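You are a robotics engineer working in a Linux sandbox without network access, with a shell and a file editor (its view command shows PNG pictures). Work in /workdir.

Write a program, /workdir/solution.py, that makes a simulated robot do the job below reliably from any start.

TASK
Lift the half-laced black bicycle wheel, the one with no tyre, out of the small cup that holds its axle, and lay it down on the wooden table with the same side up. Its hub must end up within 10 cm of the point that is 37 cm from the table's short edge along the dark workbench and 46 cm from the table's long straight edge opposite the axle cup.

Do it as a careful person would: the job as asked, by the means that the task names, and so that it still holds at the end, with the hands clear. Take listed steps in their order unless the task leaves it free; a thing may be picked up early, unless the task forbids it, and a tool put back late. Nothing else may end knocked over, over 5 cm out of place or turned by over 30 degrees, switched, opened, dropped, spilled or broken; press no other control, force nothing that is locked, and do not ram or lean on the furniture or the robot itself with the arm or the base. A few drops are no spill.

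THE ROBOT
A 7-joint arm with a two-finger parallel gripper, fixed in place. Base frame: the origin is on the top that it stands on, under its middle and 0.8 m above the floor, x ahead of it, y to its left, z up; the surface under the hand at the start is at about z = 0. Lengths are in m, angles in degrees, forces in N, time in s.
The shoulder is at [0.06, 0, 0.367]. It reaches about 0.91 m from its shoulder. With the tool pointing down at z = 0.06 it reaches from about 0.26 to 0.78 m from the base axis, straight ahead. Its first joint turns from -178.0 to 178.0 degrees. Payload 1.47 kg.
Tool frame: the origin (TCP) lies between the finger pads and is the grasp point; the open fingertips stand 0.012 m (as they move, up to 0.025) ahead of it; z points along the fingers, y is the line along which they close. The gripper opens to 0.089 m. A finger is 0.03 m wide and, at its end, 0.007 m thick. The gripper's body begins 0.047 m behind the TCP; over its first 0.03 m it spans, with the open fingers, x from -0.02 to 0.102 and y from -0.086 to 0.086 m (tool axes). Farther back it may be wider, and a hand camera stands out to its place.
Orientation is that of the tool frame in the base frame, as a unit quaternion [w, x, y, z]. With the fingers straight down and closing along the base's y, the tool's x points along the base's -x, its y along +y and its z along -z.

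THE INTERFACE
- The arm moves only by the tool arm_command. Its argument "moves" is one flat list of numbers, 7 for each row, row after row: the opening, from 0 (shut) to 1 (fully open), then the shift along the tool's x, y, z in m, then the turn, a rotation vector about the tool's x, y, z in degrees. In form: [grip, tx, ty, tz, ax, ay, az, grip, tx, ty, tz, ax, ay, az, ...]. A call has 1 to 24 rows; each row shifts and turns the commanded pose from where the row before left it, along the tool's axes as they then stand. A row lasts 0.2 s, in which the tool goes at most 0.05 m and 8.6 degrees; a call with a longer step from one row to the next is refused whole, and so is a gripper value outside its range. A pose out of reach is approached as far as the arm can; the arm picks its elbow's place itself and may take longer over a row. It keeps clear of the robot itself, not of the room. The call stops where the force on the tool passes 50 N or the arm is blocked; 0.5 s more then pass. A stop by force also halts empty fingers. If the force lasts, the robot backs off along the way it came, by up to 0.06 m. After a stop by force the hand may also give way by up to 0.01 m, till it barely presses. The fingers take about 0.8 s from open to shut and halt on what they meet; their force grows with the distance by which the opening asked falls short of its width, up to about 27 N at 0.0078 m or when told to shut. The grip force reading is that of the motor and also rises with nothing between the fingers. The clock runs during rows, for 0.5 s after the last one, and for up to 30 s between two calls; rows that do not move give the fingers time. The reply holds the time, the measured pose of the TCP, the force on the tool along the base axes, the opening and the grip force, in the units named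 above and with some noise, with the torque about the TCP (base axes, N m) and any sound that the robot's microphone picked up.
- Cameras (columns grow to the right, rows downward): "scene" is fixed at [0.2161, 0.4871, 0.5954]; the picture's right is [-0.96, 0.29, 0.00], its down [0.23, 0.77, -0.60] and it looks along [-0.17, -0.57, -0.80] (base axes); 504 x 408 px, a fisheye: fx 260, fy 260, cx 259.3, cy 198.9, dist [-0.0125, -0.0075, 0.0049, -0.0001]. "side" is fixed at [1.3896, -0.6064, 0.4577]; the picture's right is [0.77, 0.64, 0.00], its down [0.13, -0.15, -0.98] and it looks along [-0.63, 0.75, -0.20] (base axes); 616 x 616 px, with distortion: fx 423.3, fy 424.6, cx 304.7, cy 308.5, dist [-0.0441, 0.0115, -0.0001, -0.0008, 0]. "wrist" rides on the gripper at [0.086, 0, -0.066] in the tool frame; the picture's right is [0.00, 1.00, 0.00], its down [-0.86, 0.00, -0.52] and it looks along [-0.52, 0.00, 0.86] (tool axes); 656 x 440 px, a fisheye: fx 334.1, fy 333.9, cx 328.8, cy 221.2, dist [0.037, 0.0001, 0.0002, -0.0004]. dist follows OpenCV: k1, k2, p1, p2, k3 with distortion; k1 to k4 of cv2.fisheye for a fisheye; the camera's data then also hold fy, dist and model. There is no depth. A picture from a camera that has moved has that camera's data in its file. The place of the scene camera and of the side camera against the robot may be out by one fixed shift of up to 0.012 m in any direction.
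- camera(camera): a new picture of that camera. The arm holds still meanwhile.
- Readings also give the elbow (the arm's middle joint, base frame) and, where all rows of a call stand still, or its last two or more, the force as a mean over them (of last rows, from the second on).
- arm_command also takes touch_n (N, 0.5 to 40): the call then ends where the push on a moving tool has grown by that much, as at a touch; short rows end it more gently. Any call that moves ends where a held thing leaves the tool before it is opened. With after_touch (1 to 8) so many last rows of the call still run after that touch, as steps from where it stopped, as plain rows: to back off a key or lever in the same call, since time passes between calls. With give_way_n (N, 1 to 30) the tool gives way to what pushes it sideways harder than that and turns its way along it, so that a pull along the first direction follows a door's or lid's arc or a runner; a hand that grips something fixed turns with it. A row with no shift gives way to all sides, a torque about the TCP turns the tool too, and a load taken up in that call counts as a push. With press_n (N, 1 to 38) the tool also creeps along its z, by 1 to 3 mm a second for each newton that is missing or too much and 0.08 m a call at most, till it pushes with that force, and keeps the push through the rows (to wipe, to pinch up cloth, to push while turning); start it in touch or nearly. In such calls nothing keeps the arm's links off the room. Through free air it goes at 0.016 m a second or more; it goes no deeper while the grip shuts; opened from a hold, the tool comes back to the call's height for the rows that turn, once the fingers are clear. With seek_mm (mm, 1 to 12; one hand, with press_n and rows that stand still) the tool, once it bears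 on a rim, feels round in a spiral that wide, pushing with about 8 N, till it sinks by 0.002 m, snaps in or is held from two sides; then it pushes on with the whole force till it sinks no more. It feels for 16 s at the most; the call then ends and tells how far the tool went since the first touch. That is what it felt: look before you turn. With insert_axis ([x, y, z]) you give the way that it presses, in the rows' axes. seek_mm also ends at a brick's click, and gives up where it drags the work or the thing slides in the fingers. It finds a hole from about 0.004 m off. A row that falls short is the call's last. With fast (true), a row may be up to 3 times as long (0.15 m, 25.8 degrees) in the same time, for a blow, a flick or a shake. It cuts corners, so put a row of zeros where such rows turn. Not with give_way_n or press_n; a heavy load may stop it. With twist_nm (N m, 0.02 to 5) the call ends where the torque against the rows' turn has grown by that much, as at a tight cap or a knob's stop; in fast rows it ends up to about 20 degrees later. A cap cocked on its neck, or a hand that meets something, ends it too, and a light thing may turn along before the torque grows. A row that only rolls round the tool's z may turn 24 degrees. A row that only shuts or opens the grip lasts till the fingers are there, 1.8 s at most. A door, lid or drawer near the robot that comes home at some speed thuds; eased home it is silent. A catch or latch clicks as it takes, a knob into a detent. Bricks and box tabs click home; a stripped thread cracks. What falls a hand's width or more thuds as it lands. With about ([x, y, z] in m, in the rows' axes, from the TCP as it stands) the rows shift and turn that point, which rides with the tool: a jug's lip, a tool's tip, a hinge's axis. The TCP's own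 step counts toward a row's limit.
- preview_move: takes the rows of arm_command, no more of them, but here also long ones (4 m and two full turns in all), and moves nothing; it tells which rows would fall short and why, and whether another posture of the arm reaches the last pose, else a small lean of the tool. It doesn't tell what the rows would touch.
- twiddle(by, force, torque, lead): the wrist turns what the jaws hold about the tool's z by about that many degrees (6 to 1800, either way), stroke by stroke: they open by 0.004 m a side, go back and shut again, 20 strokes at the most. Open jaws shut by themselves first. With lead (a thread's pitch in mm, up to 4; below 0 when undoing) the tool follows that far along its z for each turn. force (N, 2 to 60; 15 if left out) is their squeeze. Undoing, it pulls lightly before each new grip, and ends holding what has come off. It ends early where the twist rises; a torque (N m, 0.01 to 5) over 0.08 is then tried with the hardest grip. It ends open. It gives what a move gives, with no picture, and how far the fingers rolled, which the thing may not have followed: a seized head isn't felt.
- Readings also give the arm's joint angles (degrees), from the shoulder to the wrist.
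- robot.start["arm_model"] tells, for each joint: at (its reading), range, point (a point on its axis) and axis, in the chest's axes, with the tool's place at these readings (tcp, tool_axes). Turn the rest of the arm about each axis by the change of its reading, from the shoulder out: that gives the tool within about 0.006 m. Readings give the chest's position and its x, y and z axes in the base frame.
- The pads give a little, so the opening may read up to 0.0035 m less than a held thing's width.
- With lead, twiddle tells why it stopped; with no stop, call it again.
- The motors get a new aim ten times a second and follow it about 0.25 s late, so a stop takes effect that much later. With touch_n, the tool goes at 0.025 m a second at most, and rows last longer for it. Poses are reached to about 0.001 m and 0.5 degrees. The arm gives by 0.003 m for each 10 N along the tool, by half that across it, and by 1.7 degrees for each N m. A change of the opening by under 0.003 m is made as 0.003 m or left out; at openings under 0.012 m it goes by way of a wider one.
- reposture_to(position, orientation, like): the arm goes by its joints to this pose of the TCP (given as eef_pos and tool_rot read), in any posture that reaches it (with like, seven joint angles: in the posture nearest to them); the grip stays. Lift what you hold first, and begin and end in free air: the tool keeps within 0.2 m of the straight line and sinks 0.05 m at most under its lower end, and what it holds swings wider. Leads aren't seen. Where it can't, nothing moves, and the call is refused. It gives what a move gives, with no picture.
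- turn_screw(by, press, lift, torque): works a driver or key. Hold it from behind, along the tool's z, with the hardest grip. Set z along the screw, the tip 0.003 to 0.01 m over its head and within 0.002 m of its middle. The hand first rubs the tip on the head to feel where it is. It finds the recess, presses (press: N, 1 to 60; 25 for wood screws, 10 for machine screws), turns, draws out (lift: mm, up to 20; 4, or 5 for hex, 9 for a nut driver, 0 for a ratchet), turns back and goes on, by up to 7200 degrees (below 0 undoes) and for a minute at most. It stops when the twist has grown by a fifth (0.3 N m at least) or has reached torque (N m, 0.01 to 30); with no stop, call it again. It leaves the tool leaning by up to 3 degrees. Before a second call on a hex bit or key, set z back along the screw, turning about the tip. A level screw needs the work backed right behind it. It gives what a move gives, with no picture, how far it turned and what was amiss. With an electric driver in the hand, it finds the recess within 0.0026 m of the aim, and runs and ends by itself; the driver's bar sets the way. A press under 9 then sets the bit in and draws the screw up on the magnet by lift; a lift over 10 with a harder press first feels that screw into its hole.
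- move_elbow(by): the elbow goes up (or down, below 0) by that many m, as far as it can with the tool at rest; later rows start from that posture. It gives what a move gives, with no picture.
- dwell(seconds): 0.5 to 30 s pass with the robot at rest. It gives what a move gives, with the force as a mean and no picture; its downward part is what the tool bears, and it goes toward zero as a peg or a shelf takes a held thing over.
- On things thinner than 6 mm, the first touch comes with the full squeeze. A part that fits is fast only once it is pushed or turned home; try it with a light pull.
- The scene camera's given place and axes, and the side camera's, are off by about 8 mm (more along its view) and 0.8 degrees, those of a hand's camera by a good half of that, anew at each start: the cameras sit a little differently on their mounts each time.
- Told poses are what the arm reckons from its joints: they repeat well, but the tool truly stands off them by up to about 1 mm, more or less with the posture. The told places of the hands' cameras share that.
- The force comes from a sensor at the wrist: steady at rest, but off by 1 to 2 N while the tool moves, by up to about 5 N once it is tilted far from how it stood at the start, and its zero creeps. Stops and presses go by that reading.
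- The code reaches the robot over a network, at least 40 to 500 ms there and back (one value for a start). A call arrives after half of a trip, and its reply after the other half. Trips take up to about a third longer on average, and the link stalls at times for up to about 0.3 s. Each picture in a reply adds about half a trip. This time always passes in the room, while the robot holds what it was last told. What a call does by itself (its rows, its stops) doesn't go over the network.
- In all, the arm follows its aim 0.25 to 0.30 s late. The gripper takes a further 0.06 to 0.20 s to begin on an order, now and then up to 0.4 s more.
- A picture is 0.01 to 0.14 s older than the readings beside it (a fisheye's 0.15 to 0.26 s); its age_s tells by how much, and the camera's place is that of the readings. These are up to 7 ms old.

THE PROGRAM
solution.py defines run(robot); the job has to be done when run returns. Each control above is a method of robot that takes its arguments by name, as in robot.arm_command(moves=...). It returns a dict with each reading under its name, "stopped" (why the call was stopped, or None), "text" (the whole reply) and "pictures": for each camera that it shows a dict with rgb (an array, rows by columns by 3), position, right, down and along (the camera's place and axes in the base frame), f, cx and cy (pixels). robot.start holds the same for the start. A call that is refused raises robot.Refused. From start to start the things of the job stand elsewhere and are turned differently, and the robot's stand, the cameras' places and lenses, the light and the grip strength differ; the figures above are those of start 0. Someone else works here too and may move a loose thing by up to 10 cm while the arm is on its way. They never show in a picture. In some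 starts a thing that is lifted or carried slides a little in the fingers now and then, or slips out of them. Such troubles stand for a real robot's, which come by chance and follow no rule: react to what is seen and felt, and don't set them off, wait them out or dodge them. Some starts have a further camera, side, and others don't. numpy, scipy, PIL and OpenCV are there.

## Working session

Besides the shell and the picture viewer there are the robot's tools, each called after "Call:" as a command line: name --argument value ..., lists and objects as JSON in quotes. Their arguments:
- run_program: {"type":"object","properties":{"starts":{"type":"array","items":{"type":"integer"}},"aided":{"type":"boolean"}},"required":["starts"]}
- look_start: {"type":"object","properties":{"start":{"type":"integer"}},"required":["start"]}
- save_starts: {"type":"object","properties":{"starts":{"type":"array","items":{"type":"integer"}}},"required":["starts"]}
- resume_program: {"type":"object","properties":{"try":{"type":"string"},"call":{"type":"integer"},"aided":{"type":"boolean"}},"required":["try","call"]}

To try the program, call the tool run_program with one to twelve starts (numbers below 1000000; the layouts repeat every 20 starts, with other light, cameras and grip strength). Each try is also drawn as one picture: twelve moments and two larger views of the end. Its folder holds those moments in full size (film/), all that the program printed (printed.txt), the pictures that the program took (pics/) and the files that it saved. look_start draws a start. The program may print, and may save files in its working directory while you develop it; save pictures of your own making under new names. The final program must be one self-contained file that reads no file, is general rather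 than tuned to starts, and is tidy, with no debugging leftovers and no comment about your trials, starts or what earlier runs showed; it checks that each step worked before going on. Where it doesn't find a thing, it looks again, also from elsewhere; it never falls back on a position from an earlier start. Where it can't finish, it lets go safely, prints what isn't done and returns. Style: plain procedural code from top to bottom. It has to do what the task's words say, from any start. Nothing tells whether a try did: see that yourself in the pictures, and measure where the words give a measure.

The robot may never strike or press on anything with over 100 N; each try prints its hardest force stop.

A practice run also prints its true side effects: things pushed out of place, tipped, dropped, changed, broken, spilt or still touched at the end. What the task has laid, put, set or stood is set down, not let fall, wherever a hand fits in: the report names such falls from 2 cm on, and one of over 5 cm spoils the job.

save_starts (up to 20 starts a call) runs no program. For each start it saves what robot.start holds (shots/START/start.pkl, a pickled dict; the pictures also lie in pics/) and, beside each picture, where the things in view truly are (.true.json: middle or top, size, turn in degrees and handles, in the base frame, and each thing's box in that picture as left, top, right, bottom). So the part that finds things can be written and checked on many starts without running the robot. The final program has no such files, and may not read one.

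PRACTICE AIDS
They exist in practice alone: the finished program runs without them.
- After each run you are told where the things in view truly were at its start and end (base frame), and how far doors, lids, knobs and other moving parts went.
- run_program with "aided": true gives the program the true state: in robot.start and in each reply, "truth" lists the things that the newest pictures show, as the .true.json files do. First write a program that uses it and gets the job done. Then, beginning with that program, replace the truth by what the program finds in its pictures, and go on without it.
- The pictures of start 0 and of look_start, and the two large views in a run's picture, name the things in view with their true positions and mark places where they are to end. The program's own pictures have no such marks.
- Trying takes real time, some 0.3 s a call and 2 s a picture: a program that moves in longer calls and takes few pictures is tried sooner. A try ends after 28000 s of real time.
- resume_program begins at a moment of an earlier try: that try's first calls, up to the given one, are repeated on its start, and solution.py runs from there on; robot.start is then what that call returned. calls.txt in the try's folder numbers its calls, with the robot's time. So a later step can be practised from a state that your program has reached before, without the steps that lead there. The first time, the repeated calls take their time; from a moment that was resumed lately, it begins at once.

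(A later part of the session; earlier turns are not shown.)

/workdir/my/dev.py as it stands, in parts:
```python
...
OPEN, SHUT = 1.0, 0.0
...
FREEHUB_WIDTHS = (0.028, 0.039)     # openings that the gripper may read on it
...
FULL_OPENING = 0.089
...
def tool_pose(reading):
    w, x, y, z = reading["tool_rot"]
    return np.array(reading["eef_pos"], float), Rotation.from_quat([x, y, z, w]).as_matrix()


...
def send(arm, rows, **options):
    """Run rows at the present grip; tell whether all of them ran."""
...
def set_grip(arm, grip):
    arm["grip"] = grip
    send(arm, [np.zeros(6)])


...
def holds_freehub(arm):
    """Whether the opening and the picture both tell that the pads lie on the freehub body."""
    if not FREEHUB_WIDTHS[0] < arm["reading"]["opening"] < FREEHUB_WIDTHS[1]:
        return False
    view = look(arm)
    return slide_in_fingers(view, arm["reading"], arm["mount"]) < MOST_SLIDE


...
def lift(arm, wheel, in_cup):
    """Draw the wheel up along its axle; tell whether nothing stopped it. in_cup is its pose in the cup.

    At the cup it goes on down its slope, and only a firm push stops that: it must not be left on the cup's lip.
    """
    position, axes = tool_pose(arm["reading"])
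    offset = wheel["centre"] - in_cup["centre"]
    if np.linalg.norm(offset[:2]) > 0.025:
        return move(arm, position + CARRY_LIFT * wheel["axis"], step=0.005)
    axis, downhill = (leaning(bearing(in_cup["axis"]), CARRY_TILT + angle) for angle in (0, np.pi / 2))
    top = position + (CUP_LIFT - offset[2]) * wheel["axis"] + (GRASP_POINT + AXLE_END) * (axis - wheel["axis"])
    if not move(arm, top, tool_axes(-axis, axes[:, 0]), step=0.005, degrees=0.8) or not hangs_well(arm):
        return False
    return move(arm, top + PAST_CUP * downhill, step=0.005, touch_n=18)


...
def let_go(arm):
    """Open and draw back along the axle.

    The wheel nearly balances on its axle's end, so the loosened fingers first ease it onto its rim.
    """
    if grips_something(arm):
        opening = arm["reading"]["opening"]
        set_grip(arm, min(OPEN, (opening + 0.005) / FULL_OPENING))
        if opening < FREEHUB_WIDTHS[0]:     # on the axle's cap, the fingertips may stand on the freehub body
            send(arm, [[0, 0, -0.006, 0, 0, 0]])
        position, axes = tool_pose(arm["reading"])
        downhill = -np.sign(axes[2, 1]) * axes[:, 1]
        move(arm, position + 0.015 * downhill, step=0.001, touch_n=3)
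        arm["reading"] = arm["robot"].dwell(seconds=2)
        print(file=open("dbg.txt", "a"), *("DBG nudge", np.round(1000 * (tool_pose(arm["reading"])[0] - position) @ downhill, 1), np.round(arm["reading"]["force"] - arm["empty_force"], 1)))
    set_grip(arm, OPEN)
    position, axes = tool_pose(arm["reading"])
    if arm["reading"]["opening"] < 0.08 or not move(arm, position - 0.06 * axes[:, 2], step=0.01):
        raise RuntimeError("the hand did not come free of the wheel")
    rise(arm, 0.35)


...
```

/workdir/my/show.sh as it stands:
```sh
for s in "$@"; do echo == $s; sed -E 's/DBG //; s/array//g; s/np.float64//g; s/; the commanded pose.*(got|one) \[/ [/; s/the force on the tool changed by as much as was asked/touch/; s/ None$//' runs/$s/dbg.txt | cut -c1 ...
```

```bash
cd /workdir; for d in runs/030_*; do bash my/show.sh $(basename $d) | grep "==\|inject\|after\|truth\|fine\|nudge" | sed -E 's/, \(\[[- 0-9.,]*\]\)\)$//; s/stopped in row/r/; s/the force on th?e?//' | cut -c1-90 | tr '\n' '|' | sed 's/|inject/\n  inject/g'; echo; done
```

```text
== 030_start4202|fine (([0.655 , 0.1854, 0.0765]), (-134.0), (10.7)
  inject row 4 of 11|after None [0.6119, 0.1412, 0.1486] [-0.3, -0.3, -2.4] 0.0325|truth slip [0.623, 0.149, 0.078] 11 [-0.07, 0.226]|nudge 3.3 [0.  0.1 0. ]|fine (([0.6211, 0.1482, 0.0737]), (-140.0), (10.2)|nudge 2.8 [0.8 0.8 0.2]|fine (([0.6196, 0.1485, 0.0736]), (-140.0), (10.3)
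  inject row 2 of 23|after r 4: the force on [0.6073, 0.1319, 0.1467] [-0.2, -0.1, 0.6] 0.0372|truth slip [0.616, 0.141, 0.074] 9 [-0.061, 0.21]|nudge 6.8 [0.4 0.7 0.8]|fine (([0.6139, 0.1375, 0.0736]), (-138.0), (10.3)|nudge 4.5 [1.1 0.5 0.2]|fine (([0.5934, 0.0909, 0.074 ]), (-139.0), (10.3)|nudge 5.3 [1.2 1.  0.5]|fine (([0.5536, 0.004 , 0.074 ]), (-139.0), (10.3)|nudge 3.2 [0.7 0.9 0.3]|fine (([ 0.5114, -0.1137,  0.0739]), (-99.0), (10.3)|
== 030_start4204|fine (([0.6552, 0.115 , 0.0776]), (-135.0), (10.9)
  inject row 1 of 11|after None [0.6116, 0.0718, 0.1495] [0.1, 0.0, -2.6] 0.0327|truth slip [0.623, 0.078, 0.078] 11 [-0.072, 0.229]|nudge 3.8 [ 0.4  0.  -0.2]|fine (([0.6213, 0.0782, 0.0747]), (-138.0), (10.4)
  inject row 1 of 23|after r 3: the force on [0.6077, 0.0619, 0.145] [0.1, -0.2, 0.0] 0.0373|truth slip [0.615, 0.071, 0.074] 10 [-0.063, 0.212]|nudge 5.5 [ 0.  -0.1  0.2]|fine (([0.6142, 0.0694, 0.0746]), (-140.0), (10.4)|nudge 0.2 [0.1 0.1 0. ]|fine (([ 0.4999, -0.195 ,  0.0748]), (-121.0), (10.3)|
== 030_start4205|fine (([0.6936, 0.1505, 0.0785]), (-136.0), (11.2)
  inject row 1 of 11|after None [0.6496, 0.1067, 0.1496] [0.3, 0.1, -2.4] 0.0333|truth slip [0.656, 0.115, 0.078] 10 [-0.067, 0.223]|nudge 3.4 [0.2 0.8 0.7]|fine (([0.6587, 0.116 , 0.0755]), (-140.0), (10.6)
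  inject row 4 of 24|after r 6: the force on [0.6407, 0.0894, 0.1475] [-0.1, -0.3, 0.1] 0.0372|truth slip [0.641, 0.103, 0.074] 10 [-0.067, 0.216]|nudge 2.6 [0.1 0.2 0. ]|fine (([0.6445, 0.1046, 0.0755]), (-173.0), (10.6)|nudge -1.1 [-0.8  0.7  4.5]|fine (([ 0.5246, -0.1682,  0.0751]), (-91.0), (10.2)|
== 030_start4206|fine (([0.7247, 0.1164, 0.0771]), (-135.0), (10.8)
  inject row 3 of 11|after r 6: the force on [0.7032, 0.0942, 0.159] [-2.9, -1.6, 1.5] 0.0323|truth slip [0.714, 0.101, 0.087] 11 [-0.061, 0.235]|nudge -0.0 [-0.8 -0.5 -1. ]|fine (([0.7121, 0.1004, 0.0863]), (-133.0), (12.5)
  inject row 5 of 11|after None [0.6731, 0.0616, 0.1582] [2.8, 3.4, 5.0] 0.0189|truth slip [0.685, 0.072, 0.074] 10 [-0.07, 0.219]|nudge 1.4 [-0.1  0.3  0.4]|fine (([0.6809, 0.0709, 0.0744]), (-139.0), (10.4)|nudge 0.0 [ 0.2  0.3 -0.5]|fine (([ 0.5464, -0.1885,  0.0745]), (-170.0), (10.3)|
== 030_start4207|fine (([0.6185, 0.149 , 0.0772]), (-135.0), (10.9)
  inject row 3 of 10|after None [0.5743, 0.1069, 0.1486] [0.3, -0.2, -2.2] 0.0324|truth slip [0.585, 0.112, 0.076] 9 [-0.058, 0.209]|nudge 6.8 [0.2 0.  0.3]|fine (([0.5823, 0.1089, 0.0743]), (-141.0), (10.4)
  inject row 6 of 23|after r 8: the force on [0.5631, 0.0726, 0.1463] [-0.1, -0.5, -0.1] 0.0372|truth slip [0.571, 0.082, 0.074] 10 [-0.063, 0.212]|nudge 4.4 [ 0.4 -0.1 -0.2]|fine (([0.5693, 0.0798, 0.0744]), (-141.0), (10.4)|nudge 3.1 [-0.1 -0.3  0.2]|fine (([ 0.483 , -0.154 ,  0.0747]), (-150.0), (10.2)|
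== 030_start4208|fine (([0.6556, 0.1866, 0.0779]), (-135.0), (10.9)
  inject row 5 of 11|after None [0.6146, 0.1449, 0.1585] [2.2, 2.6, 4.0] 0.0188|truth slip [0.626, 0.155, 0.074] 10 [-0.071, 0.219]|nudge 3.1 [ 0.2  0.  -0.1]|fine (([0.6231, 0.154 , 0.0753]), (-138.0), (10.4)
  inject row 0 of 24|after r 2: the force on [0.6145, 0.1457, 0.149] [0.4, 0.3, -0.1] 0.0368|truth slip [0.618, 0.159, 0.074] 10 [-0.07, 0.218]|nudge 3.4 [0.4 0.3 0. ]|fine (([0.6173, 0.1601, 0.0751]), (-172.0), (10.6)|nudge 0.4 [-0.3 -0.1  0.1]|fine (([ 0.5074, -0.1173,  0.0756]), (-115.0), (10.4)|
== 030_start4210|fine (([0.6906, 0.1513, 0.0775]), (-135.0), (10.9)
  inject row 6 of 11|after None [0.6492, 0.1094, 0.1559] [3.1, 3.3, 4.7] 0.0291|truth slip [0.661, 0.119, 0.074] 10 [-0.07, 0.219]|nudge 1.3 [-0.1  0.5  0. ]|fine (([0.6609, 0.1205, 0.0747]), (-140.0), (10.3)
  inject row 2 of 23|after r 4: the force on [0.6484, 0.1051, 0.1469] [0.1, 0.2, 0.0] 0.0372|truth slip [0.655, 0.114, 0.074] 10 [-0.053, 0.202]|nudge 5.2 [0.4 0.3 0.1]|fine (([0.6569, 0.1122, 0.0747]), (-140.0), (10.3)|nudge 0.9 [ 0.1  0.  -0.4]|fine (([ 0.5133, -0.1594,  0.0749]), (-132.0), (10.3)|
== 030_start4211|fine (([0.689 , 0.1499, 0.0776]), (-136.0), (10.9)
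  inject row 6 of 10|after r 10: the force o [0.6548, 0.1146, 0.1592] [-0.9, -1.4, 2.8] 0.0189|truth slip [0.665, 0.123, 0.074] 8 [-0.055, 0.204]|nudge 9.4 [0.5 0.7 0.1]|fine (([0.6599, 0.1207, 0.0747]), (-139.0), (10.4)
  inject row 0 of 24|after r 2: the force on [0.65, 0.1123, 0.1465] [0.1, -1.1, 0.4] 0.0371|truth slip [0.66, 0.119, 0.074] 9 [-0.062, 0.211]|nudge 5.3 [0.2 0.3 0.2]|fine (([0.6577, 0.1182, 0.0749]), (-140.0), (10.3)|nudge 0.4 [-0.3  0.4  0.4]|fine (([ 0.5169, -0.1662,  0.075 ]), (-117.0), (10.3)|
== 030_start4213|fine (([0.6899, 0.1502, 0.0771]), (-136.0), (11.0)
  inject row 2 of 10|after None [0.6449, 0.1084, 0.1486] [0.1, 0.3, -2.5] 0.0328|truth slip [0.655, 0.116, 0.077] 11 [-0.068, 0.222]|nudge 2.9 [-0.1 -0.1  0.1]|fine (([0.6536, 0.1156, 0.0743]), (-141.0), (10.5)
  inject row 6 of 24|after r 8: the force on [0.6303, 0.0816, 0.147] [-0.2, -0.1, 0.4] 0.0371|truth slip [0.639, 0.09, 0.074] 9 [-0.058, 0.206]|nudge 6.5 [0.2 0.3 0.1]|fine (([0.6369, 0.0877, 0.0744]), (-140.0), (10.4)|nudge 5.3 [0.6 0.8 0.6]|fine (([ 0.5127, -0.1598,  0.0745]), (-141.0), (10.2)|
== 030_start4215|fine (([0.6184, 0.1496, 0.0761]), (-135.0), (10.8)
  inject row 4 of 10|after None [0.5785, 0.1091, 0.158] [4.1, 4.2, 7.6] 0.0187|truth slip [0.59, 0.12, 0.074] 10 [-0.074, 0.222]|nudge 7.5 [-0.1 -0.6  4.4]|fine (([0.58  , 0.1136, 0.0733]), (-139.0), (10.1)
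  inject row 6 of 23|after r 8: the force on [0.5601, 0.0734, 0.1447] [0.1, 0.1, 0.2] 0.0371|truth slip [0.569, 0.082, 0.074] 9 [-0.062, 0.211]|nudge 5.1 [0.2 0.8 0.2]|fine (([0.5677, 0.0803, 0.0732]), (-139.0), (10.1)|nudge 2.8 [-0.2  0.4  0.5]|fine (([ 0.4885, -0.155 ,  0.0735]), (-137.0), (10.1)|
== 030_start4216|fine (([0.6912, 0.2195, 0.0769]), (-136.0), (11.0)
  inject row 4 of 11|after None [0.6492, 0.1798, 0.1566] [3.2, 3.9, 4.8] 0.0295|truth slip [0.66, 0.19, 0.074] 10 [-0.071, 0.22]|nudge 0.6 [0.5 0.2 0. ]|fine (([0.6603, 0.1894, 0.0739]), (-140.0), (10.5)
  inject row 2 of 23|after r 4: the force on [0.6473, 0.1722, 0.1471] [0.1, 0.2, 0.3] 0.0372|truth slip [0.654, 0.182, 0.074] 10 [-0.064, 0.212]|nudge 3.3 [0.9 0.4 0.1]|fine (([0.6553, 0.1791, 0.074 ]), (-139.0), (10.5)|nudge 1.8 [-0.3  0.3  2.4]|fine (([ 0.5278, -0.0711,  0.074 ]), (76.0), (10.5)|
== 030_start4218|fine (([0.7618, 0.1504, 0.0763]), (-135.0), (10.8)
  inject row 2 of 10|after None [0.7174, 0.1068, 0.1465] [0.6, -0.2, -2.3] 0.0326|truth slip [0.727, 0.114, 0.076] 10 [-0.064, 0.216]|nudge 4.0 [ 0.   0.3 -0.1]|fine (([0.7266, 0.1139, 0.0735]), (-140.0), (10.3)
  inject row 1 of 24|after r 3: the force on [0.7154, 0.1006, 0.1463] [0.4, -0.7, 0.5] 0.0374|truth slip [0.725, 0.107, 0.074] 10 [-0.066, 0.214]|nudge 4.6 [-0.4  0.2 -0.2]|fine (([0.7235, 0.1063, 0.0735]), (-141.0), (10.3)|nudge 0.9 [ 0.  -0.5  2.4]|fine (([ 0.5864, -0.1627,  0.0738]), (-141.0), (10.2)|
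```

```bash
cd /workdir && bash my/show.sh 030_start4202 | grep -v shows | cut -c1-120 | sed -n 1,95p
```

```text
== 030_start4202
fine (([0.655 , 0.1854, 0.0765]), (-134.0), (10.7), ([-0.,  0., -3., -2., -4., -1.]))
lean -135.0 0.7673789800639331 [ 0.47818157 -0.12572632  0.        ] [ 0.50416233 -0.11072632  0.        ]
weigh 45.3 [0.6474, 0.1779, 0.1376] [0.1, -0.2, 0.4] [0.03, 0.03, 0.01] 0.0887 0.1
slide 0.002 35.2
weigh 51.8 [0.6461, 0.1774, 0.1588] [0.0, 0.0, -8.5] [-0.06, 0.07, 0.01] 0.0348 28.2
slide 0.002 33.2
inject row 4 of 11
after None [0.6119, 0.1412, 0.1486] [-0.3, -0.3, -2.4] 0.0325
truth slip [0.623, 0.149, 0.078] 11 [-0.07, 0.226]
weigh 59.2 [0.6115, 0.1409, 0.1494] [0.0, -0.2, -2.4] [-0.04, 0.1, 0.0] 0.0325 28.2
weigh 60.5 [0.6115, 0.1408, 0.1494] [-0.2, -0.1, -2.3] [-0.05, 0.08, -0.01] 0.0325 27.4
weigh 61.8 [0.6114, 0.1409, 0.1494] [0.0, -0.1, -2.4] [-0.04, 0.11, 0.0] 0.0325 28.7
weigh 64.1 [0.6116, 0.1412, 0.1478] [0.0, -0.5, -2.1] [-0.01, 0.13, 0.0] 0.0325 27.8
weigh 66.4 [0.6112, 0.141, 0.1471] [0.1, 0.0, -2.2] [-0.07, 0.13, 0.01] 0.0325 28.2
weigh 68.7 [0.6118, 0.1404, 0.1461] [0.2, -0.2, -2.2] [-0.04, 0.16, 0.0] 0.0325 27.8
weigh 71.8 [0.6113, 0.1406, 0.1469] [0.4, -0.1, -2.1] [-0.06, 0.18, 0.0] 0.0325 28.1
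weigh 74.1 [0.6112, 0.1404, 0.146] [0.1, -0.3, -2.3] [-0.03, 0.12, 0.01] 0.0325 28.1
weigh 76.4 [0.6112, 0.1405, 0.1459] [0.4, 0.2, -0.1] [-0.03, 0.0, 0.02] 0.0325 27.3
stop stopped in row 7: touch [0.609, 0.1388, 0.1447] [0.2, -0.2, 0.5] 0.0372
nudge 3.3 [0.  0.1 0. ]
fine (([0.6211, 0.1482, 0.0737]), (-140.0), (10.2), ([-0.,  0., -3., -2., -4., -1.]))
weigh 130.4 [0.6125, 0.1414, 0.1334] [0.0, -0.2, 0.4] [0.03, 0.01, 0.0] 0.0887 0.1
slide 0.002 33.2
weigh 136.8 [0.6128, 0.1392, 0.1477] [0.0, -0.4, 2.8] [0.06, -0.06, 0.01] 0.032 28.1
weigh 138.1 [0.6128, 0.1392, 0.1477] [0.1, -0.3, 2.8] [0.05, -0.03, 0.02] 0.032 27.5
weigh 139.4 [0.6128, 0.1392, 0.1477] [0.0, -0.4, 2.5] [0.06, -0.05, 0.01] 0.032 27.5
stop stopped in row 7: touch [0.6091, 0.1375, 0.1451] [1.0, 0.5, 0.6] 0.0367
nudge 2.8 [0.8 0.8 0.2]
fine (([0.6196, 0.1485, 0.0736]), (-140.0), (10.3), ([-0.,  0., -3., -2., -4., -1.]))
weigh 195.1 [0.611, 0.141, 0.1338] [0.3, 0.1, 0.5] [-0.02, 0.07, 0.01] 0.0887 0.0
slide 0.001 34.2
weigh 201.3 [0.609, 0.1396, 0.1452] [0.1, -0.4, -8.1] [-0.02, 0.12, 0.01] 0.0348 28.0
slide 0.002 33.6
inject row 2 of 23
after stopped in row 4: the force on [0.6073, 0.1319, 0.1467] [-0.2, -0.1, 0.6] 0.0372
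truth slip [0.616, 0.141, 0.074] 9 [-0.061, 0.21]
stop stopped in row 4: touch [0.6068, 0.132, 0.1463] [-0.2, -0.8, 1.2] 0.0325
weigh 207.6 [0.6067, 0.1321, 0.146] [-0.2, -0.8, 1.4] [-0.06, 0.06, -0.01] 0.0325 28.2
weigh 208.8 [0.6067, 0.1321, 0.146] [-0.4, -0.5, 1.4] [-0.09, 0.03, -0.01] 0.0325 27.6
weigh 210.1 [0.6067, 0.1321, 0.146] [-0.3, -0.6, 1.4] [-0.07, 0.04, 0.0] 0.0325 27.3
stop stopped in row 11: touch [0.6019, 0.1274, 0.1457] [1.1, 0.9, 0.2] 0.0372
nudge 6.8 [0.4 0.7 0.8]
fine (([0.6139, 0.1375, 0.0736]), (-138.0), (10.3), ([-0.,  0., -3., -2., -4., -1.]))
weigh 262.4 [0.6051, 0.1306, 0.1335] [0.0, 0.1, 0.2] [-0.02, 0.01, 0.0] 0.0887 0.1
slide 0.001 34.0
weigh 268.5 [0.6033, 0.1286, 0.145] [0.3, 0.2, -8.5] [-0.08, 0.12, 0.0] 0.0348 28.1
slide 0.001 31.0
stop stopped in row 12: touch [0.5854, 0.0848, 0.1468] [0.2, -0.7, 0.5] 0.0355
weigh 274.7 [0.5851, 0.0837, 0.1468] [0.0, -0.5, 0.6] [-0.06, 0.13, 0.0] 0.0325 27.8
weigh 276.0 [0.5851, 0.0837, 0.1468] [-0.1, -0.4, 0.4] [-0.07, 0.1, 0.01] 0.0325 28.0
weigh 277.2 [0.5851, 0.0837, 0.1468] [0.1, -0.4, 0.6] [-0.06, 0.11, 0.01] 0.0325 28.3
stop stopped in row 8: touch [0.5816, 0.08, 0.1461] [0.9, 0.8, 0.5] 0.0372
nudge 4.5 [1.1 0.5 0.2]
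fine (([0.5934, 0.0909, 0.074 ]), (-139.0), (10.3), ([-0.,  0., -3., -2., -4., -1.]))
weigh 332.3 [0.5847, 0.0835, 0.1341] [0.0, 0.1, 0.0] [-0.02, 0.02, 0.0] 0.0887 0.0
slide 0.001 33.3
weigh 338.6 [0.5831, 0.0818, 0.1458] [0.3, 0.0, -8.2] [-0.08, 0.14, 0.01] 0.0348 27.8
slide 0.002 32.4
stop stopped in row 21: touch [0.5467, -0.0037, 0.1484] [0.0, 0.2, 0.0] 0.0355
weigh 346.5 [0.5462, -0.0038, 0.1484] [0.2, -0.5, 1.4] [-0.07, 0.06, 0.01] 0.032 28.2
weigh 347.8 [0.5461, -0.004, 0.1485] [0.0, -0.6, 1.9] [-0.04, 0.04, 0.01] 0.032 27.8
weigh 349.1 [0.5461, -0.004, 0.1485] [0.0, -0.6, 1.9] [-0.03, 0.04, 0.02] 0.032 28.0
stop stopped in row 9: touch [0.5422, -0.0073, 0.1472] [1.3, 1.1, 0.6] 0.0367
nudge 5.3 [1.2 1.  0.5]
fine (([0.5536, 0.004 , 0.074 ]), (-139.0), (10.3), ([-0.,  0., -3., -2., -4., -1.]))
weigh 403.4 [0.5459, -0.0038, 0.1339] [0.1, 0.2, 0.4] [-0.03, 0.04, 0.01] 0.0887 0.0
slide 0.0 33.7
weigh 411.1 [0.5452, -0.0043, 0.1464] [0.1, 0.2, -8.5] [-0.08, 0.1, 0.01] 0.0348 27.3
slide 0.0 35.5
weigh 419.7 [0.5002, -0.1109, 0.1471] [0.2, 0.3, -8.1] [-0.12, 0.1, 0.0] 0.0348 27.6
slide 0.0 30.4
weigh 423.9 [0.4953, -0.1188, 0.1477] [0.4, 0.2, -8.0] [-0.09, 0.14, 0.0] 0.0348 27.8
stop stopped in row 10: touch [0.4969, -0.1171, 0.1341] [0.1, 0.3, -7.6] 0.0348
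weigh 428.3 [0.4973, -0.1174, 0.1341] [0.5, -0.1, -8.0] [-0.09, 0.11, 0.01] 0.0348 28.0
weigh 430.6 [0.4975, -0.1175, 0.1341] [-0.1, -0.4, 0.0] [-0.07, 0.04, 0.03] 0.0348 27.6
stop stopped in row 6: touch [0.4949, -0.1187, 0.1308] [1.1, 1.4, 0.4] 0.0395
nudge 3.2 [0.7 0.9 0.3]
fine (([ 0.5114, -0.1137,  0.0739]), (-99.0), (10.3), ([-0.,  0., -3., -2., -4., -1.]))
```

```bash
cd /workdir && python - <<'E'
s=open('my/dev.py').read()
a=s.index('        opening = arm["reading"]["opening"]\n        set_grip'); b=s.index('        position, axes = tool_pose(arm["reading"])\n        downhill = -np.sign')
s=s[:a]+'''        opening = arm["reading"]["opening"]
        on_top_edge = opening > FREEHUB_WIDTHS[0] and not holds_freehub(arm)
        set_grip(arm, min(OPEN, (opening + 0.005) / FULL_OPENING))
        if not on_top_edge:             # the fingertips may stand on the flange or on top of the freehub body
            send(arm, [[0, 0, -0.005, 0, 0, 0]])
'''+s[b:]
open('my/dev.py','w').write(s)
E
cat my/dev.py my/stress.py > solution.py; python -c "import solution"; rm -rf __pycache__; sed -n '/^def let_go/,/^def lies_at/p' my/dev.py
```

```text
def let_go(arm):
    """Open and draw back along the axle.

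    The wheel nearly balances on its axle's end, so the loosened fingers first ease it onto its rim.
    """
    if grips_something(arm):
        opening = arm["reading"]["opening"]
        on_top_edge = opening > FREEHUB_WIDTHS[0] and not holds_freehub(arm)
        set_grip(arm, min(OPEN, (opening + 0.005) / FULL_OPENING))
        if not on_top_edge:             # the fingertips may stand on the flange or on top of the freehub body
            send(arm, [[0, 0, -0.005, 0, 0, 0]])
        position, axes = tool_pose(arm["reading"])
        downhill = -np.sign(axes[2, 1]) * axes[:, 1]
        move(arm, position + 0.015 * downhill, step=0.001, touch_n=3)
        arm["reading"] = arm["robot"].dwell(seconds=2)
        print(file=open("dbg.txt", "a"), *("DBG nudge", np.round(1000 * (tool_pose(arm["reading"])[0] - position) @ downhill, 1), np.round(arm["reading"]["force"] - arm["empty_force"], 1)))
    set_grip(arm, OPEN)
    position, axes = tool_pose(arm["reading"])
    if arm["reading"]["opening"] < 0.08 or not move(arm, position - 0.06 * axes[:, 2], step=0.01):
        raise RuntimeError("the hand did not come free of the wheel")
    rise(arm, 0.35)


def lies_at(wheel, goal):
```

Call:
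run_program --starts '[4202,4204,4205,4206,4207,4208,4210,4211,4213,4215,4216,4218]' --aided true

```text
start 4202: the program ran to its end; ended at 173 s after 99 calls; force stops 0; side effects: wheel tipped; wheel on the floor; wheel was dropped, not set down; picture: runs/031_start4202/film.png
truly, at the start (base frame, m): bicycle wheel middle [0.655, 0.185, 0.077], turned -64.0 degrees; lacing table top [0.226, -0.028, 0.0], turned -45.0 degrees
truly, at the end (base frame, m): bicycle wheel middle [-0.235, -0.388, -0.726], turned -73.0 degrees; lacing table top [0.226, -0.028, 0.0], turned -45.0 degrees
Not done: the wheel is not known to lie at its place, because it was not found at rest in the pictures.

start 4204: the program ran to its end; ended at 259 s after 177 calls; force stops 0; side effects: none; picture: runs/031_start4204/film.png
truly, at the start (base frame, m): bicycle wheel middle [0.655, 0.115, 0.077], turned -64.0 degrees; lacing table top [0.226, -0.099, 0.0], turned -45.0 degrees
truly, at the end (base frame, m): bicycle wheel middle [0.5, -0.196, 0.074], turned -64.0 degrees; lacing table top [0.226, -0.099, 0.0], turned -45.0 degrees
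The wheel has not been laid at its place yet.
The wheel has not been laid at its place yet.
Done: the wheel lies on the table, its hub 2.3 cm from the goal.

start 4205: the program ran to its end; ended at 378 s after 268 calls; force stops 0; side effects: none; picture: runs/031_start4205/film.png
truly, at the start (base frame, m): bicycle wheel middle [0.69, 0.15, 0.077], turned -64.0 degrees; lacing table top [0.262, -0.064, 0.0], turned -45.0 degrees
truly, at the end (base frame, m): bicycle wheel middle [0.514, -0.17, 0.074], turned -69.0 degrees; lacing table top [0.262, -0.064, 0.0], turned -45.0 degrees
The wheel has not been laid at its place yet.
The wheel has not been laid at its place yet.
The wheel has not been laid at its place yet.
The wheel has not been laid at its place yet.
Done: the wheel lies on the table, its hub 0.5 cm from the goal.

start 4206: the program ran to its end; ended at 257 s after 178 calls; force stops 0; side effects: none; picture: runs/031_start4206/film.png
truly, at the start (base frame, m): bicycle wheel middle [0.725, 0.115, 0.077], turned -64.0 degrees; lacing table top [0.297, -0.099, 0.0], turned -45.0 degrees
truly, at the end (base frame, m): bicycle wheel middle [0.546, -0.194, 0.074], turned -65.0 degrees; lacing table top [0.297, -0.099, 0.0], turned -45.0 degrees
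The wheel has not been laid at its place yet.
The wheel has not been laid at its place yet.
Done: the wheel lies on the table, its hub 0.3 cm from the goal.

start 4207: the program ran to its end; ended at 265 s after 178 calls; force stops 0; side effects: none; picture: runs/031_start4207/film.png
truly, at the start (base frame, m): bicycle wheel middle [0.619, 0.15, 0.077], turned -64.0 degrees; lacing table top [0.191, -0.064, 0.0], turned -45.0 degrees
truly, at the end (base frame, m): bicycle wheel middle [0.492, -0.161, 0.074], turned -68.0 degrees; lacing table top [0.191, -0.064, 0.0], turned -45.0 degrees
The wheel has not been laid at its place yet.
The wheel has not been laid at its place yet.
Done: the wheel lies on the table, its hub 5.0 cm from the goal.

start 4208: the program ran to its end; ended at 324 s after 178 calls; force stops 0; side effects: none; picture: runs/031_start4208/film.png
truly, at the start (base frame, m): bicycle wheel middle [0.655, 0.185, 0.077], turned -64.0 degrees; lacing table top [0.226, -0.028, 0.0], turned -45.0 degrees; spoke key middle [0.314, -0.497, 0.004], turned -45.0 degrees
truly, at the end (base frame, m): bicycle wheel middle [0.499, -0.117, 0.074], turned -68.0 degrees; lacing table top [0.226, -0.028, 0.0], turned -45.0 degrees
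The wheel has not been laid at its place yet.
The wheel has not been laid at its place yet.
Done: the wheel lies on the table, its hub 2.6 cm from the goal.

start 4210: the program ran to its end; ended at 249 s after 180 calls; force stops 0; side effects: none; picture: runs/031_start4210/film.png
truly, at the start (base frame, m): bicycle wheel middle [0.69, 0.15, 0.077], turned -64.0 degrees; lacing table top [0.262, -0.064, 0.0], turned -45.0 degrees
truly, at the end (base frame, m): bicycle wheel middle [0.516, -0.165, 0.074], turned -63.0 degrees; lacing table top [0.262, -0.064, 0.0], turned -45.0 degrees
The wheel has not been laid at its place yet.
The wheel has not been laid at its place yet.
Done: the wheel lies on the table, its hub 0.6 cm from the goal.

start 4211: the program ran to its end; ended at 302 s after 174 calls; force stops 0; side effects: none; picture: runs/031_start4211/film.png
truly, at the start (base frame, m): bicycle wheel middle [0.69, 0.15, 0.077], turned -64.0 degrees; lacing table top [0.262, -0.064, 0.0], turned -45.0 degrees
truly, at the end (base frame, m): bicycle wheel middle [0.516, -0.163, 0.074], turned -70.0 degrees; lacing table top [0.262, -0.064, 0.0], turned -45.0 degrees
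The wheel has not been laid at its place yet.
The wheel has not been laid at its place yet.
Done: the wheel lies on the table, its hub 0.4 cm from the goal.

start 4213: the program ran to its end; ended at 303 s after 184 calls; force stops 0; side effects: none; picture: runs/031_start4213/film.png
truly, at the start (base frame, m): bicycle wheel middle [0.69, 0.15, 0.077], turned -64.0 degrees; lacing table top [0.262, -0.064, 0.0], turned -45.0 degrees
truly, at the end (base frame, m): bicycle wheel middle [0.511, -0.162, 0.074], turned -65.0 degrees; lacing table top [0.262, -0.064, 0.0], turned -45.0 degrees
The wheel has not been laid at its place yet.
The wheel has not been laid at its place yet.
Done: the wheel lies on the table, its hub 0.1 cm from the goal.

start 4215: the program ran to its end; ended at 257 s after 170 calls; force stops 0; side effects: none; picture: runs/031_start4215/film.png
truly, at the start (base frame, m): bicycle wheel middle [0.619, 0.15, 0.077], turned -64.0 degrees; lacing table top [0.191, -0.064, 0.0], turned -45.0 degrees
truly, at the end (base frame, m): bicycle wheel middle [0.484, -0.154, 0.074], turned -69.0 degrees; lacing table top [0.191, -0.064, 0.0], turned -45.0 degrees
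The wheel has not been laid at its place yet.
The wheel has not been laid at its place yet.
Done: the wheel lies on the table, its hub 4.3 cm from the goal.

start 4216: the program ran to its end; ended at 252 s after 178 calls; force stops 0; side effects: none; picture: runs/031_start4216/film.png
truly, at the start (base frame, m): bicycle wheel middle [0.69, 0.221, 0.077], turned -64.0 degrees; lacing table top [0.262, 0.007, 0.0], turned -45.0 degrees
truly, at the end (base frame, m): bicycle wheel middle [0.51, -0.091, 0.074], turned -66.0 degrees; lacing table top [0.262, 0.007, 0.0], turned -45.0 degrees
The wheel has not been laid at its place yet.
The wheel has not been laid at its place yet.
Done: the wheel lies on the table, its hub 0.2 cm from the goal.

start 4218: the program ran to its end; ended at 259 s after 174 calls; force stops 0; side effects: none; picture: runs/031_start4218/film.png
truly, at the start (base frame, m): bicycle wheel middle [0.761, 0.15, 0.077], turned -64.0 degrees; lacing table top [0.332, -0.064, 0.0], turned -45.0 degrees; nipple dish middle [0.233, 0.248, 0.011], turned -45.0 degrees
truly, at the end (base frame, m): bicycle wheel middle [0.583, -0.162, 0.074], turned -65.0 degrees; lacing table top [0.332, -0.064, 0.0], turned -45.0 degrees
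The wheel has not been laid at its place yet.
The wheel has not been laid at its place yet.
Done: the wheel lies on the table, its hub 0.1 cm from the goal.
```

```bash
cd /workdir; bash my/show.sh 031_start4202 | cut -c1-140; sed -n 28,56p runs/031_start4202/calls.txt | tr '\n' ';'; echo; for d in runs/031_*; do bash my/show.sh $(basename $d) | grep "==\|inject\|after\|truth\|fine\|nudge" | sed -E 's/, \(\[[- 0-9.,]*\]\)\)$//; s/stopped in row/r/; s/the force on th?e?//' | cut -c1-90 | tr '\n' '|' | sed 's/|inject/\n  inject/g'; echo; done
```

```text
== 031_start4202
fine (([0.6547, 0.1854, 0.0766]), (-135.0), (10.7), ([ 0., -0., -3., -3., -4., -1.]))
shows 110 128 [0.  0.5]
lean -135.0 0.7639225399516143 [ 0.47791564 -0.1257689   0.        ] [ 0.5038964 -0.1107689  0.       ]
shows 81 92 [0.5 0.5]
weigh 44.6 [0.6462, 0.1774, 0.1369] [0.2, 0.1, 0.2] [-0.02, 0.05, 0.01] 0.0887 0.0
slide 0.003 35.5
weigh 52.1 [0.6452, 0.1765, 0.1584] [0.2, -0.3, -8.4] [-0.02, 0.11, 0.01] 0.0348 28.1
slide 0.002 34.1
inject row 6 of 11
after None [0.6145, 0.1442, 0.1573] [2.8, 2.7, 6.8] 0.0187
truth slip [0.625, 0.156, 0.074] 10 [-0.071, 0.219]
weigh 59.7 [0.6144, 0.1442, 0.1573] [2.6, 3.1, 7.0] [0.02, 0.04, -0.1] 0.0187 27.4
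weigh 61.0 [0.6139, 0.1449, 0.1574] [2.1, 2.8, 6.8] [0.13, -0.13, -0.09] 0.0187 27.5
weigh 62.3 [0.614, 0.1448, 0.1574] [3.3, 3.1, 6.5] [0.29, -0.16, -0.07] 0.0187 28.7
stop stopped in row 9: touch [0.6077, 0.1386, 0.1573] [-0.6, -0.1, 3.0] 0.0232
nudge 4.3 [-0.7 -0.4  4. ]
28 48.1 s camera;29 50.9 s arm_command;30 52.1 s dwell;31 53.4 s dwell;32 53.8 s camera;33 57.0 s arm_command;34 58.0 s arm_command;35 58.3 s camera;36 59.7 s dwell;37 61.0 s dwell;38 62.3 s dwell;39 64.7 s arm_command;40 65.8 s arm_command;41 68.5 s arm_command;42 71.2 s dwell;43 73.0 s arm_command;44 75.1 s arm_command;45 76.8 s arm_command;46 78.0 s arm_command;47 80.9 s reposture_to;48 82.2 s dwell;49 82.5 s camera;50 86.0 s arm_command;51 87.3 s dwell;52 87.6 s camera;53 90.6 s arm_command;54 91.8 s dwell;55 92.1 s camera;56 96.1 s reposture_to;
== 031_start4202|fine (([0.6547, 0.1854, 0.0766]), (-135.0), (10.7)
  inject row 6 of 11|after None [0.6145, 0.1442, 0.1573] [2.8, 2.7, 6.8] 0.0187|truth slip [0.625, 0.156, 0.074] 10 [-0.071, 0.219]|nudge 4.3 [-0.7 -0.4  4. ]|
== 031_start4204|fine (([0.655 , 0.1149, 0.0774]), (-135.0), (10.9)
  inject row 4 of 10|after None [0.61, 0.0717, 0.1474] [0.0, -0.4, -2.8] 0.0324|truth slip [0.619, 0.081, 0.075] 11 [-0.068, 0.219]|nudge 3.0 [0.2 0.2 0.5]|fine (([0.6197, 0.08  , 0.0744]), (-139.0), (10.4)
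  inject row 6 of 23|after r 8: the force on [0.5967, 0.0418, 0.1461] [-0.1, -0.8, 0.1] 0.0373|truth slip [0.604, 0.052, 0.074] 9 [-0.058, 0.207]|nudge 6.7 [-0.1  0.1 -0.2]|fine (([0.6039, 0.0497, 0.0745]), (-139.0), (10.3)|nudge 1.8 [ 0.2 -0.1  0. ]|fine (([ 0.5015, -0.1959,  0.0746]), (-115.0), (10.3)|
== 031_start4205|fine (([0.6933, 0.1505, 0.0786]), (-136.0), (11.2)
  inject row 2 of 10|after None [0.6479, 0.1072, 0.1492] [-0.2, -0.2, -2.6] 0.0328|truth slip [0.656, 0.113, 0.077] 9 [-0.055, 0.209]|nudge 6.0 [0.2 0.2 0. ]|fine (([0.6583, 0.1109, 0.0757]), (-141.0), (10.6)
  inject row 5 of 23|after r 7: the force on [0.6363, 0.08, 0.1484] [0.1, -0.3, 0.2] 0.0372|truth slip [0.644, 0.089, 0.074] 10 [-0.065, 0.214]|nudge 4.4 [ 0.1  0.3 -0.2]|fine (([0.6456, 0.088 , 0.0757]), (-142.0), (10.7)|nudge 3.7 [-0.2 -0.1  0. ]|fine (([0.6327, 0.0642, 0.0756]), (-142.0), (10.8)|nudge 4.9 [0.6 0.9 0.5]|fine (([0.6296, 0.0553, 0.0758]), (-141.0), (10.8)|nudge 5.1 [ 0.1  0.  -0.2]|fine (([ 0.519 , -0.1697,  0.0752]), (-116.0), (10.2)|
== 031_start4206|fine (([0.7249, 0.1161, 0.0771]), (-135.0), (10.9)
  inject row 2 of 11|after None [0.6803, 0.0724, 0.1477] [0.6, 0.3, -2.8] 0.0326|truth slip [0.692, 0.078, 0.078] 10 [-0.067, 0.223]|nudge 4.3 [ 0.4  0.3 -0.3]|fine (([0.6894, 0.0786, 0.0742]), (-140.0), (10.4)
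  inject row 2 of 23|after r 4: the force on [0.6768, 0.0615, 0.147] [-0.1, 0.2, 0.0] 0.0371|truth slip [0.686, 0.069, 0.074] 10 [-0.064, 0.213]|nudge 4.2 [ 0.1  0.1 -0.1]|fine (([0.6852, 0.0687, 0.0743]), (-140.0), (10.3)|nudge 5.3 [1.1 0.9 0.9]|fine (([ 0.5466, -0.1927,  0.0743]), (-147.0), (10.3)|
== 031_start4207|fine (([0.6185, 0.1489, 0.0773]), (-135.0), (10.9)
  inject row 1 of 10|after None [0.5745, 0.1068, 0.1487] [0.5, -0.1, -2.5] 0.0324|truth slip [0.585, 0.111, 0.077] 8 [-0.05, 0.204]|nudge 7.6 [ 0.1 -0.1  0. ]|fine (([0.5804, 0.1072, 0.0746]), (-143.0), (10.4)
  inject row 3 of 24|after r 5: the force on [0.5645, 0.0846, 0.1461] [-0.2, -0.8, 0.2] 0.0372|truth slip [0.573, 0.092, 0.074] 9 [-0.057, 0.206]|nudge 6.7 [0.2 0.3 0. ]|fine (([0.5702, 0.0887, 0.0746]), (-143.0), (10.4)|nudge 1.3 [ 0.2  0.2 -0.2]|fine (([ 0.4914, -0.1617,  0.0746]), (-97.0), (10.3)|
== 031_start4208|fine (([0.6558, 0.1866, 0.0777]), (-135.0), (10.9)
  inject row 1 of 11|after None [0.6116, 0.1436, 0.1504] [0.2, -0.1, -2.0] 0.0324|truth slip [0.619, 0.15, 0.077] 8 [-0.051, 0.206]|nudge 7.3 [0.8 0.6 0.5]|fine (([0.6183, 0.1493, 0.0751]), (-141.0), (10.4)
  inject row 4 of 24|after r 6: the force on [0.6013, 0.1245, 0.1465] [0.4, 0.2, 0.0] 0.0372|truth slip [0.61, 0.132, 0.074] 9 [-0.061, 0.209]|nudge 5.6 [-0.1  0.   0. ]|fine (([0.6099, 0.1313, 0.0752]), (-141.0), (10.5)|nudge 7.9 [-0.1  0.2  0. ]|fine (([ 0.5011, -0.1162,  0.0755]), (-143.0), (10.5)|
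== 031_start4210|fine (([0.6908, 0.1511, 0.0773]), (-135.0), (10.8)
  inject row 3 of 10|after None [0.6461, 0.1085, 0.1483] [-0.2, -0.1, -2.5] 0.0328|truth slip [0.659, 0.114, 0.078] 11 [-0.068, 0.224]|nudge 2.3 [-0.1  0.1 -0.3]|fine (([0.6594, 0.1149, 0.0745]), (-139.0), (10.4)
  inject row 0 of 24|after r 2: the force on [0.6499, 0.1053, 0.146] [0.1, 0.2, 0.2] 0.0372|truth slip [0.659, 0.114, 0.074] 9 [-0.062, 0.211]|nudge 7.0 [ 0.1 -0.1  0.1]|fine (([0.6569, 0.1117, 0.0744]), (-138.0), (10.4)|nudge 1.9 [ 0.2 -0.1  0. ]|fine (([ 0.5173, -0.1645,  0.0745]), (-114.0), (10.3)|
== 031_start4211|fine (([0.6887, 0.1501, 0.0775]), (-136.0), (10.9)
  inject row 0 of 10|after r 5: the force on [0.6748, 0.1398, 0.162] [1.3, -0.3, 0.4] 0.0189|truth slip [0.689, 0.15, 0.077] 11 [-0.072, 0.226]|nudge 2.5 [1.2 0.8 0.4]|fine (([0.6881, 0.1493, 0.0774]), (-136.0), (10.9)
  inject row 1 of 11|after None [0.644, 0.1064, 0.1499] [0.4, -0.5, -1.9] 0.0317|truth slip [0.655, 0.112, 0.076] 9 [-0.062, 0.215]|nudge 4.5 [-0.1  0.1  0.3]|fine (([0.6508, 0.1116, 0.0748]), (-145.0), (10.4)|nudge 1.8 [-0.2  0.2 -0.2]|fine (([ 0.5153, -0.1635,  0.0749]), (-113.0), (10.4)|
== 031_start4213|fine (([0.6902, 0.15  , 0.0769]), (-135.0), (11.0)
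  inject row 2 of 10|after None [0.6468, 0.1061, 0.1493] [0.5, 0.0, -2.3] 0.0328|truth slip [0.657, 0.114, 0.079] 11 [-0.068, 0.226]|nudge 2.6 [0.4 0.1 0.2]|fine (([0.6552, 0.1145, 0.074 ]), (-140.0), (10.4)
  inject row 1 of 23|after r 3: the force on [0.643, 0.1, 0.1452] [-0.1, -0.4, -0.4] 0.0371|truth slip [0.652, 0.108, 0.074] 10 [-0.064, 0.212]|nudge 5.3 [ 0.2  0.1 -0.1]|fine (([0.6503, 0.1063, 0.0742]), (-140.0), (10.4)|nudge 4.3 [0.8 0.7 0.2]|fine (([ 0.5121, -0.1616,  0.0743]), (-140.0), (10.2)|
== 031_start4215|fine (([0.6187, 0.1495, 0.076 ]), (-135.0), (10.7)
  inject row 0 of 11|after r 5: the force on [0.6056, 0.1381, 0.161] [0.4, -0.5, 0.3] 0.0187|truth slip [0.618, 0.15, 0.077] 11 [-0.071, 0.225]|nudge 2.4 [1.  0.8 0.5]|fine (([0.6182, 0.1489, 0.0758]), (-135.0), (10.7)
  inject row 1 of 11|after None [0.5737, 0.1058, 0.1465] [-0.2, -0.2, -2.4] 0.0323|truth slip [0.583, 0.111, 0.075] 6 [-0.035, 0.185]|nudge 12.4 [-0.1  0.3 -0.2]|fine (([0.5775, 0.1059, 0.073 ]), (-144.0), (10.2)|nudge 4.4 [ 0.1  0.1 -0.1]|fine (([ 0.484 , -0.1548,  0.0735]), (-143.0), (10.1)|
== 031_start4216|fine (([0.6915, 0.2194, 0.0765]), (-135.0), (11.0)
  inject row 1 of 10|after None [0.6475, 0.1759, 0.1487] [0.3, 0.4, -2.2] 0.0328|truth slip [0.655, 0.185, 0.078] 9 [-0.06, 0.216]|nudge 4.5 [ 0.4 -0.2 -0.1]|fine (([0.6546, 0.183 , 0.0736]), (-141.0), (10.4)
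  inject row 5 of 23|after r 3: the force on [0.6426, 0.168, 0.147] [-0.1, 0.1, 0.3] 0.0352|truth slip [0.651, 0.177, 0.074] 10 [-0.068, 0.217]|nudge 2.1 [0.1 0.  0.2]|fine (([0.6529, 0.1759, 0.0736]), (-141.0), (10.4)|nudge 6.2 [0.1 0.  0. ]|fine (([ 0.5129, -0.0922,  0.0735]), (-140.0), (10.0)|
== 031_start4218|fine (([0.7619, 0.1503, 0.0764]), (-135.0), (10.8)
  inject row 4 of 11|after None [0.7176, 0.1059, 0.1479] [0.5, -0.3, -1.9] 0.0318|truth slip [0.727, 0.116, 0.075] 10 [-0.066, 0.216]|nudge 3.2 [ 0.2  0.1 -0.4]|fine (([0.727 , 0.1152, 0.0735]), (-140.0), (10.3)
  inject row 1 of 24|after r 3: the force on [0.7164, 0.1013, 0.1454] [0.3, -0.2, 0.7] 0.0374|truth slip [0.725, 0.108, 0.074] 9 [-0.062, 0.21]|nudge 4.8 [ 0.1  0.7 -0.1]|fine (([0.7247, 0.1072, 0.0736]), (-140.0), (10.3)|nudge 5.6 [-0.2  0.  -0.2]|fine (([ 0.5848, -0.1618,  0.0739]), (-139.0), (10.2)|
```

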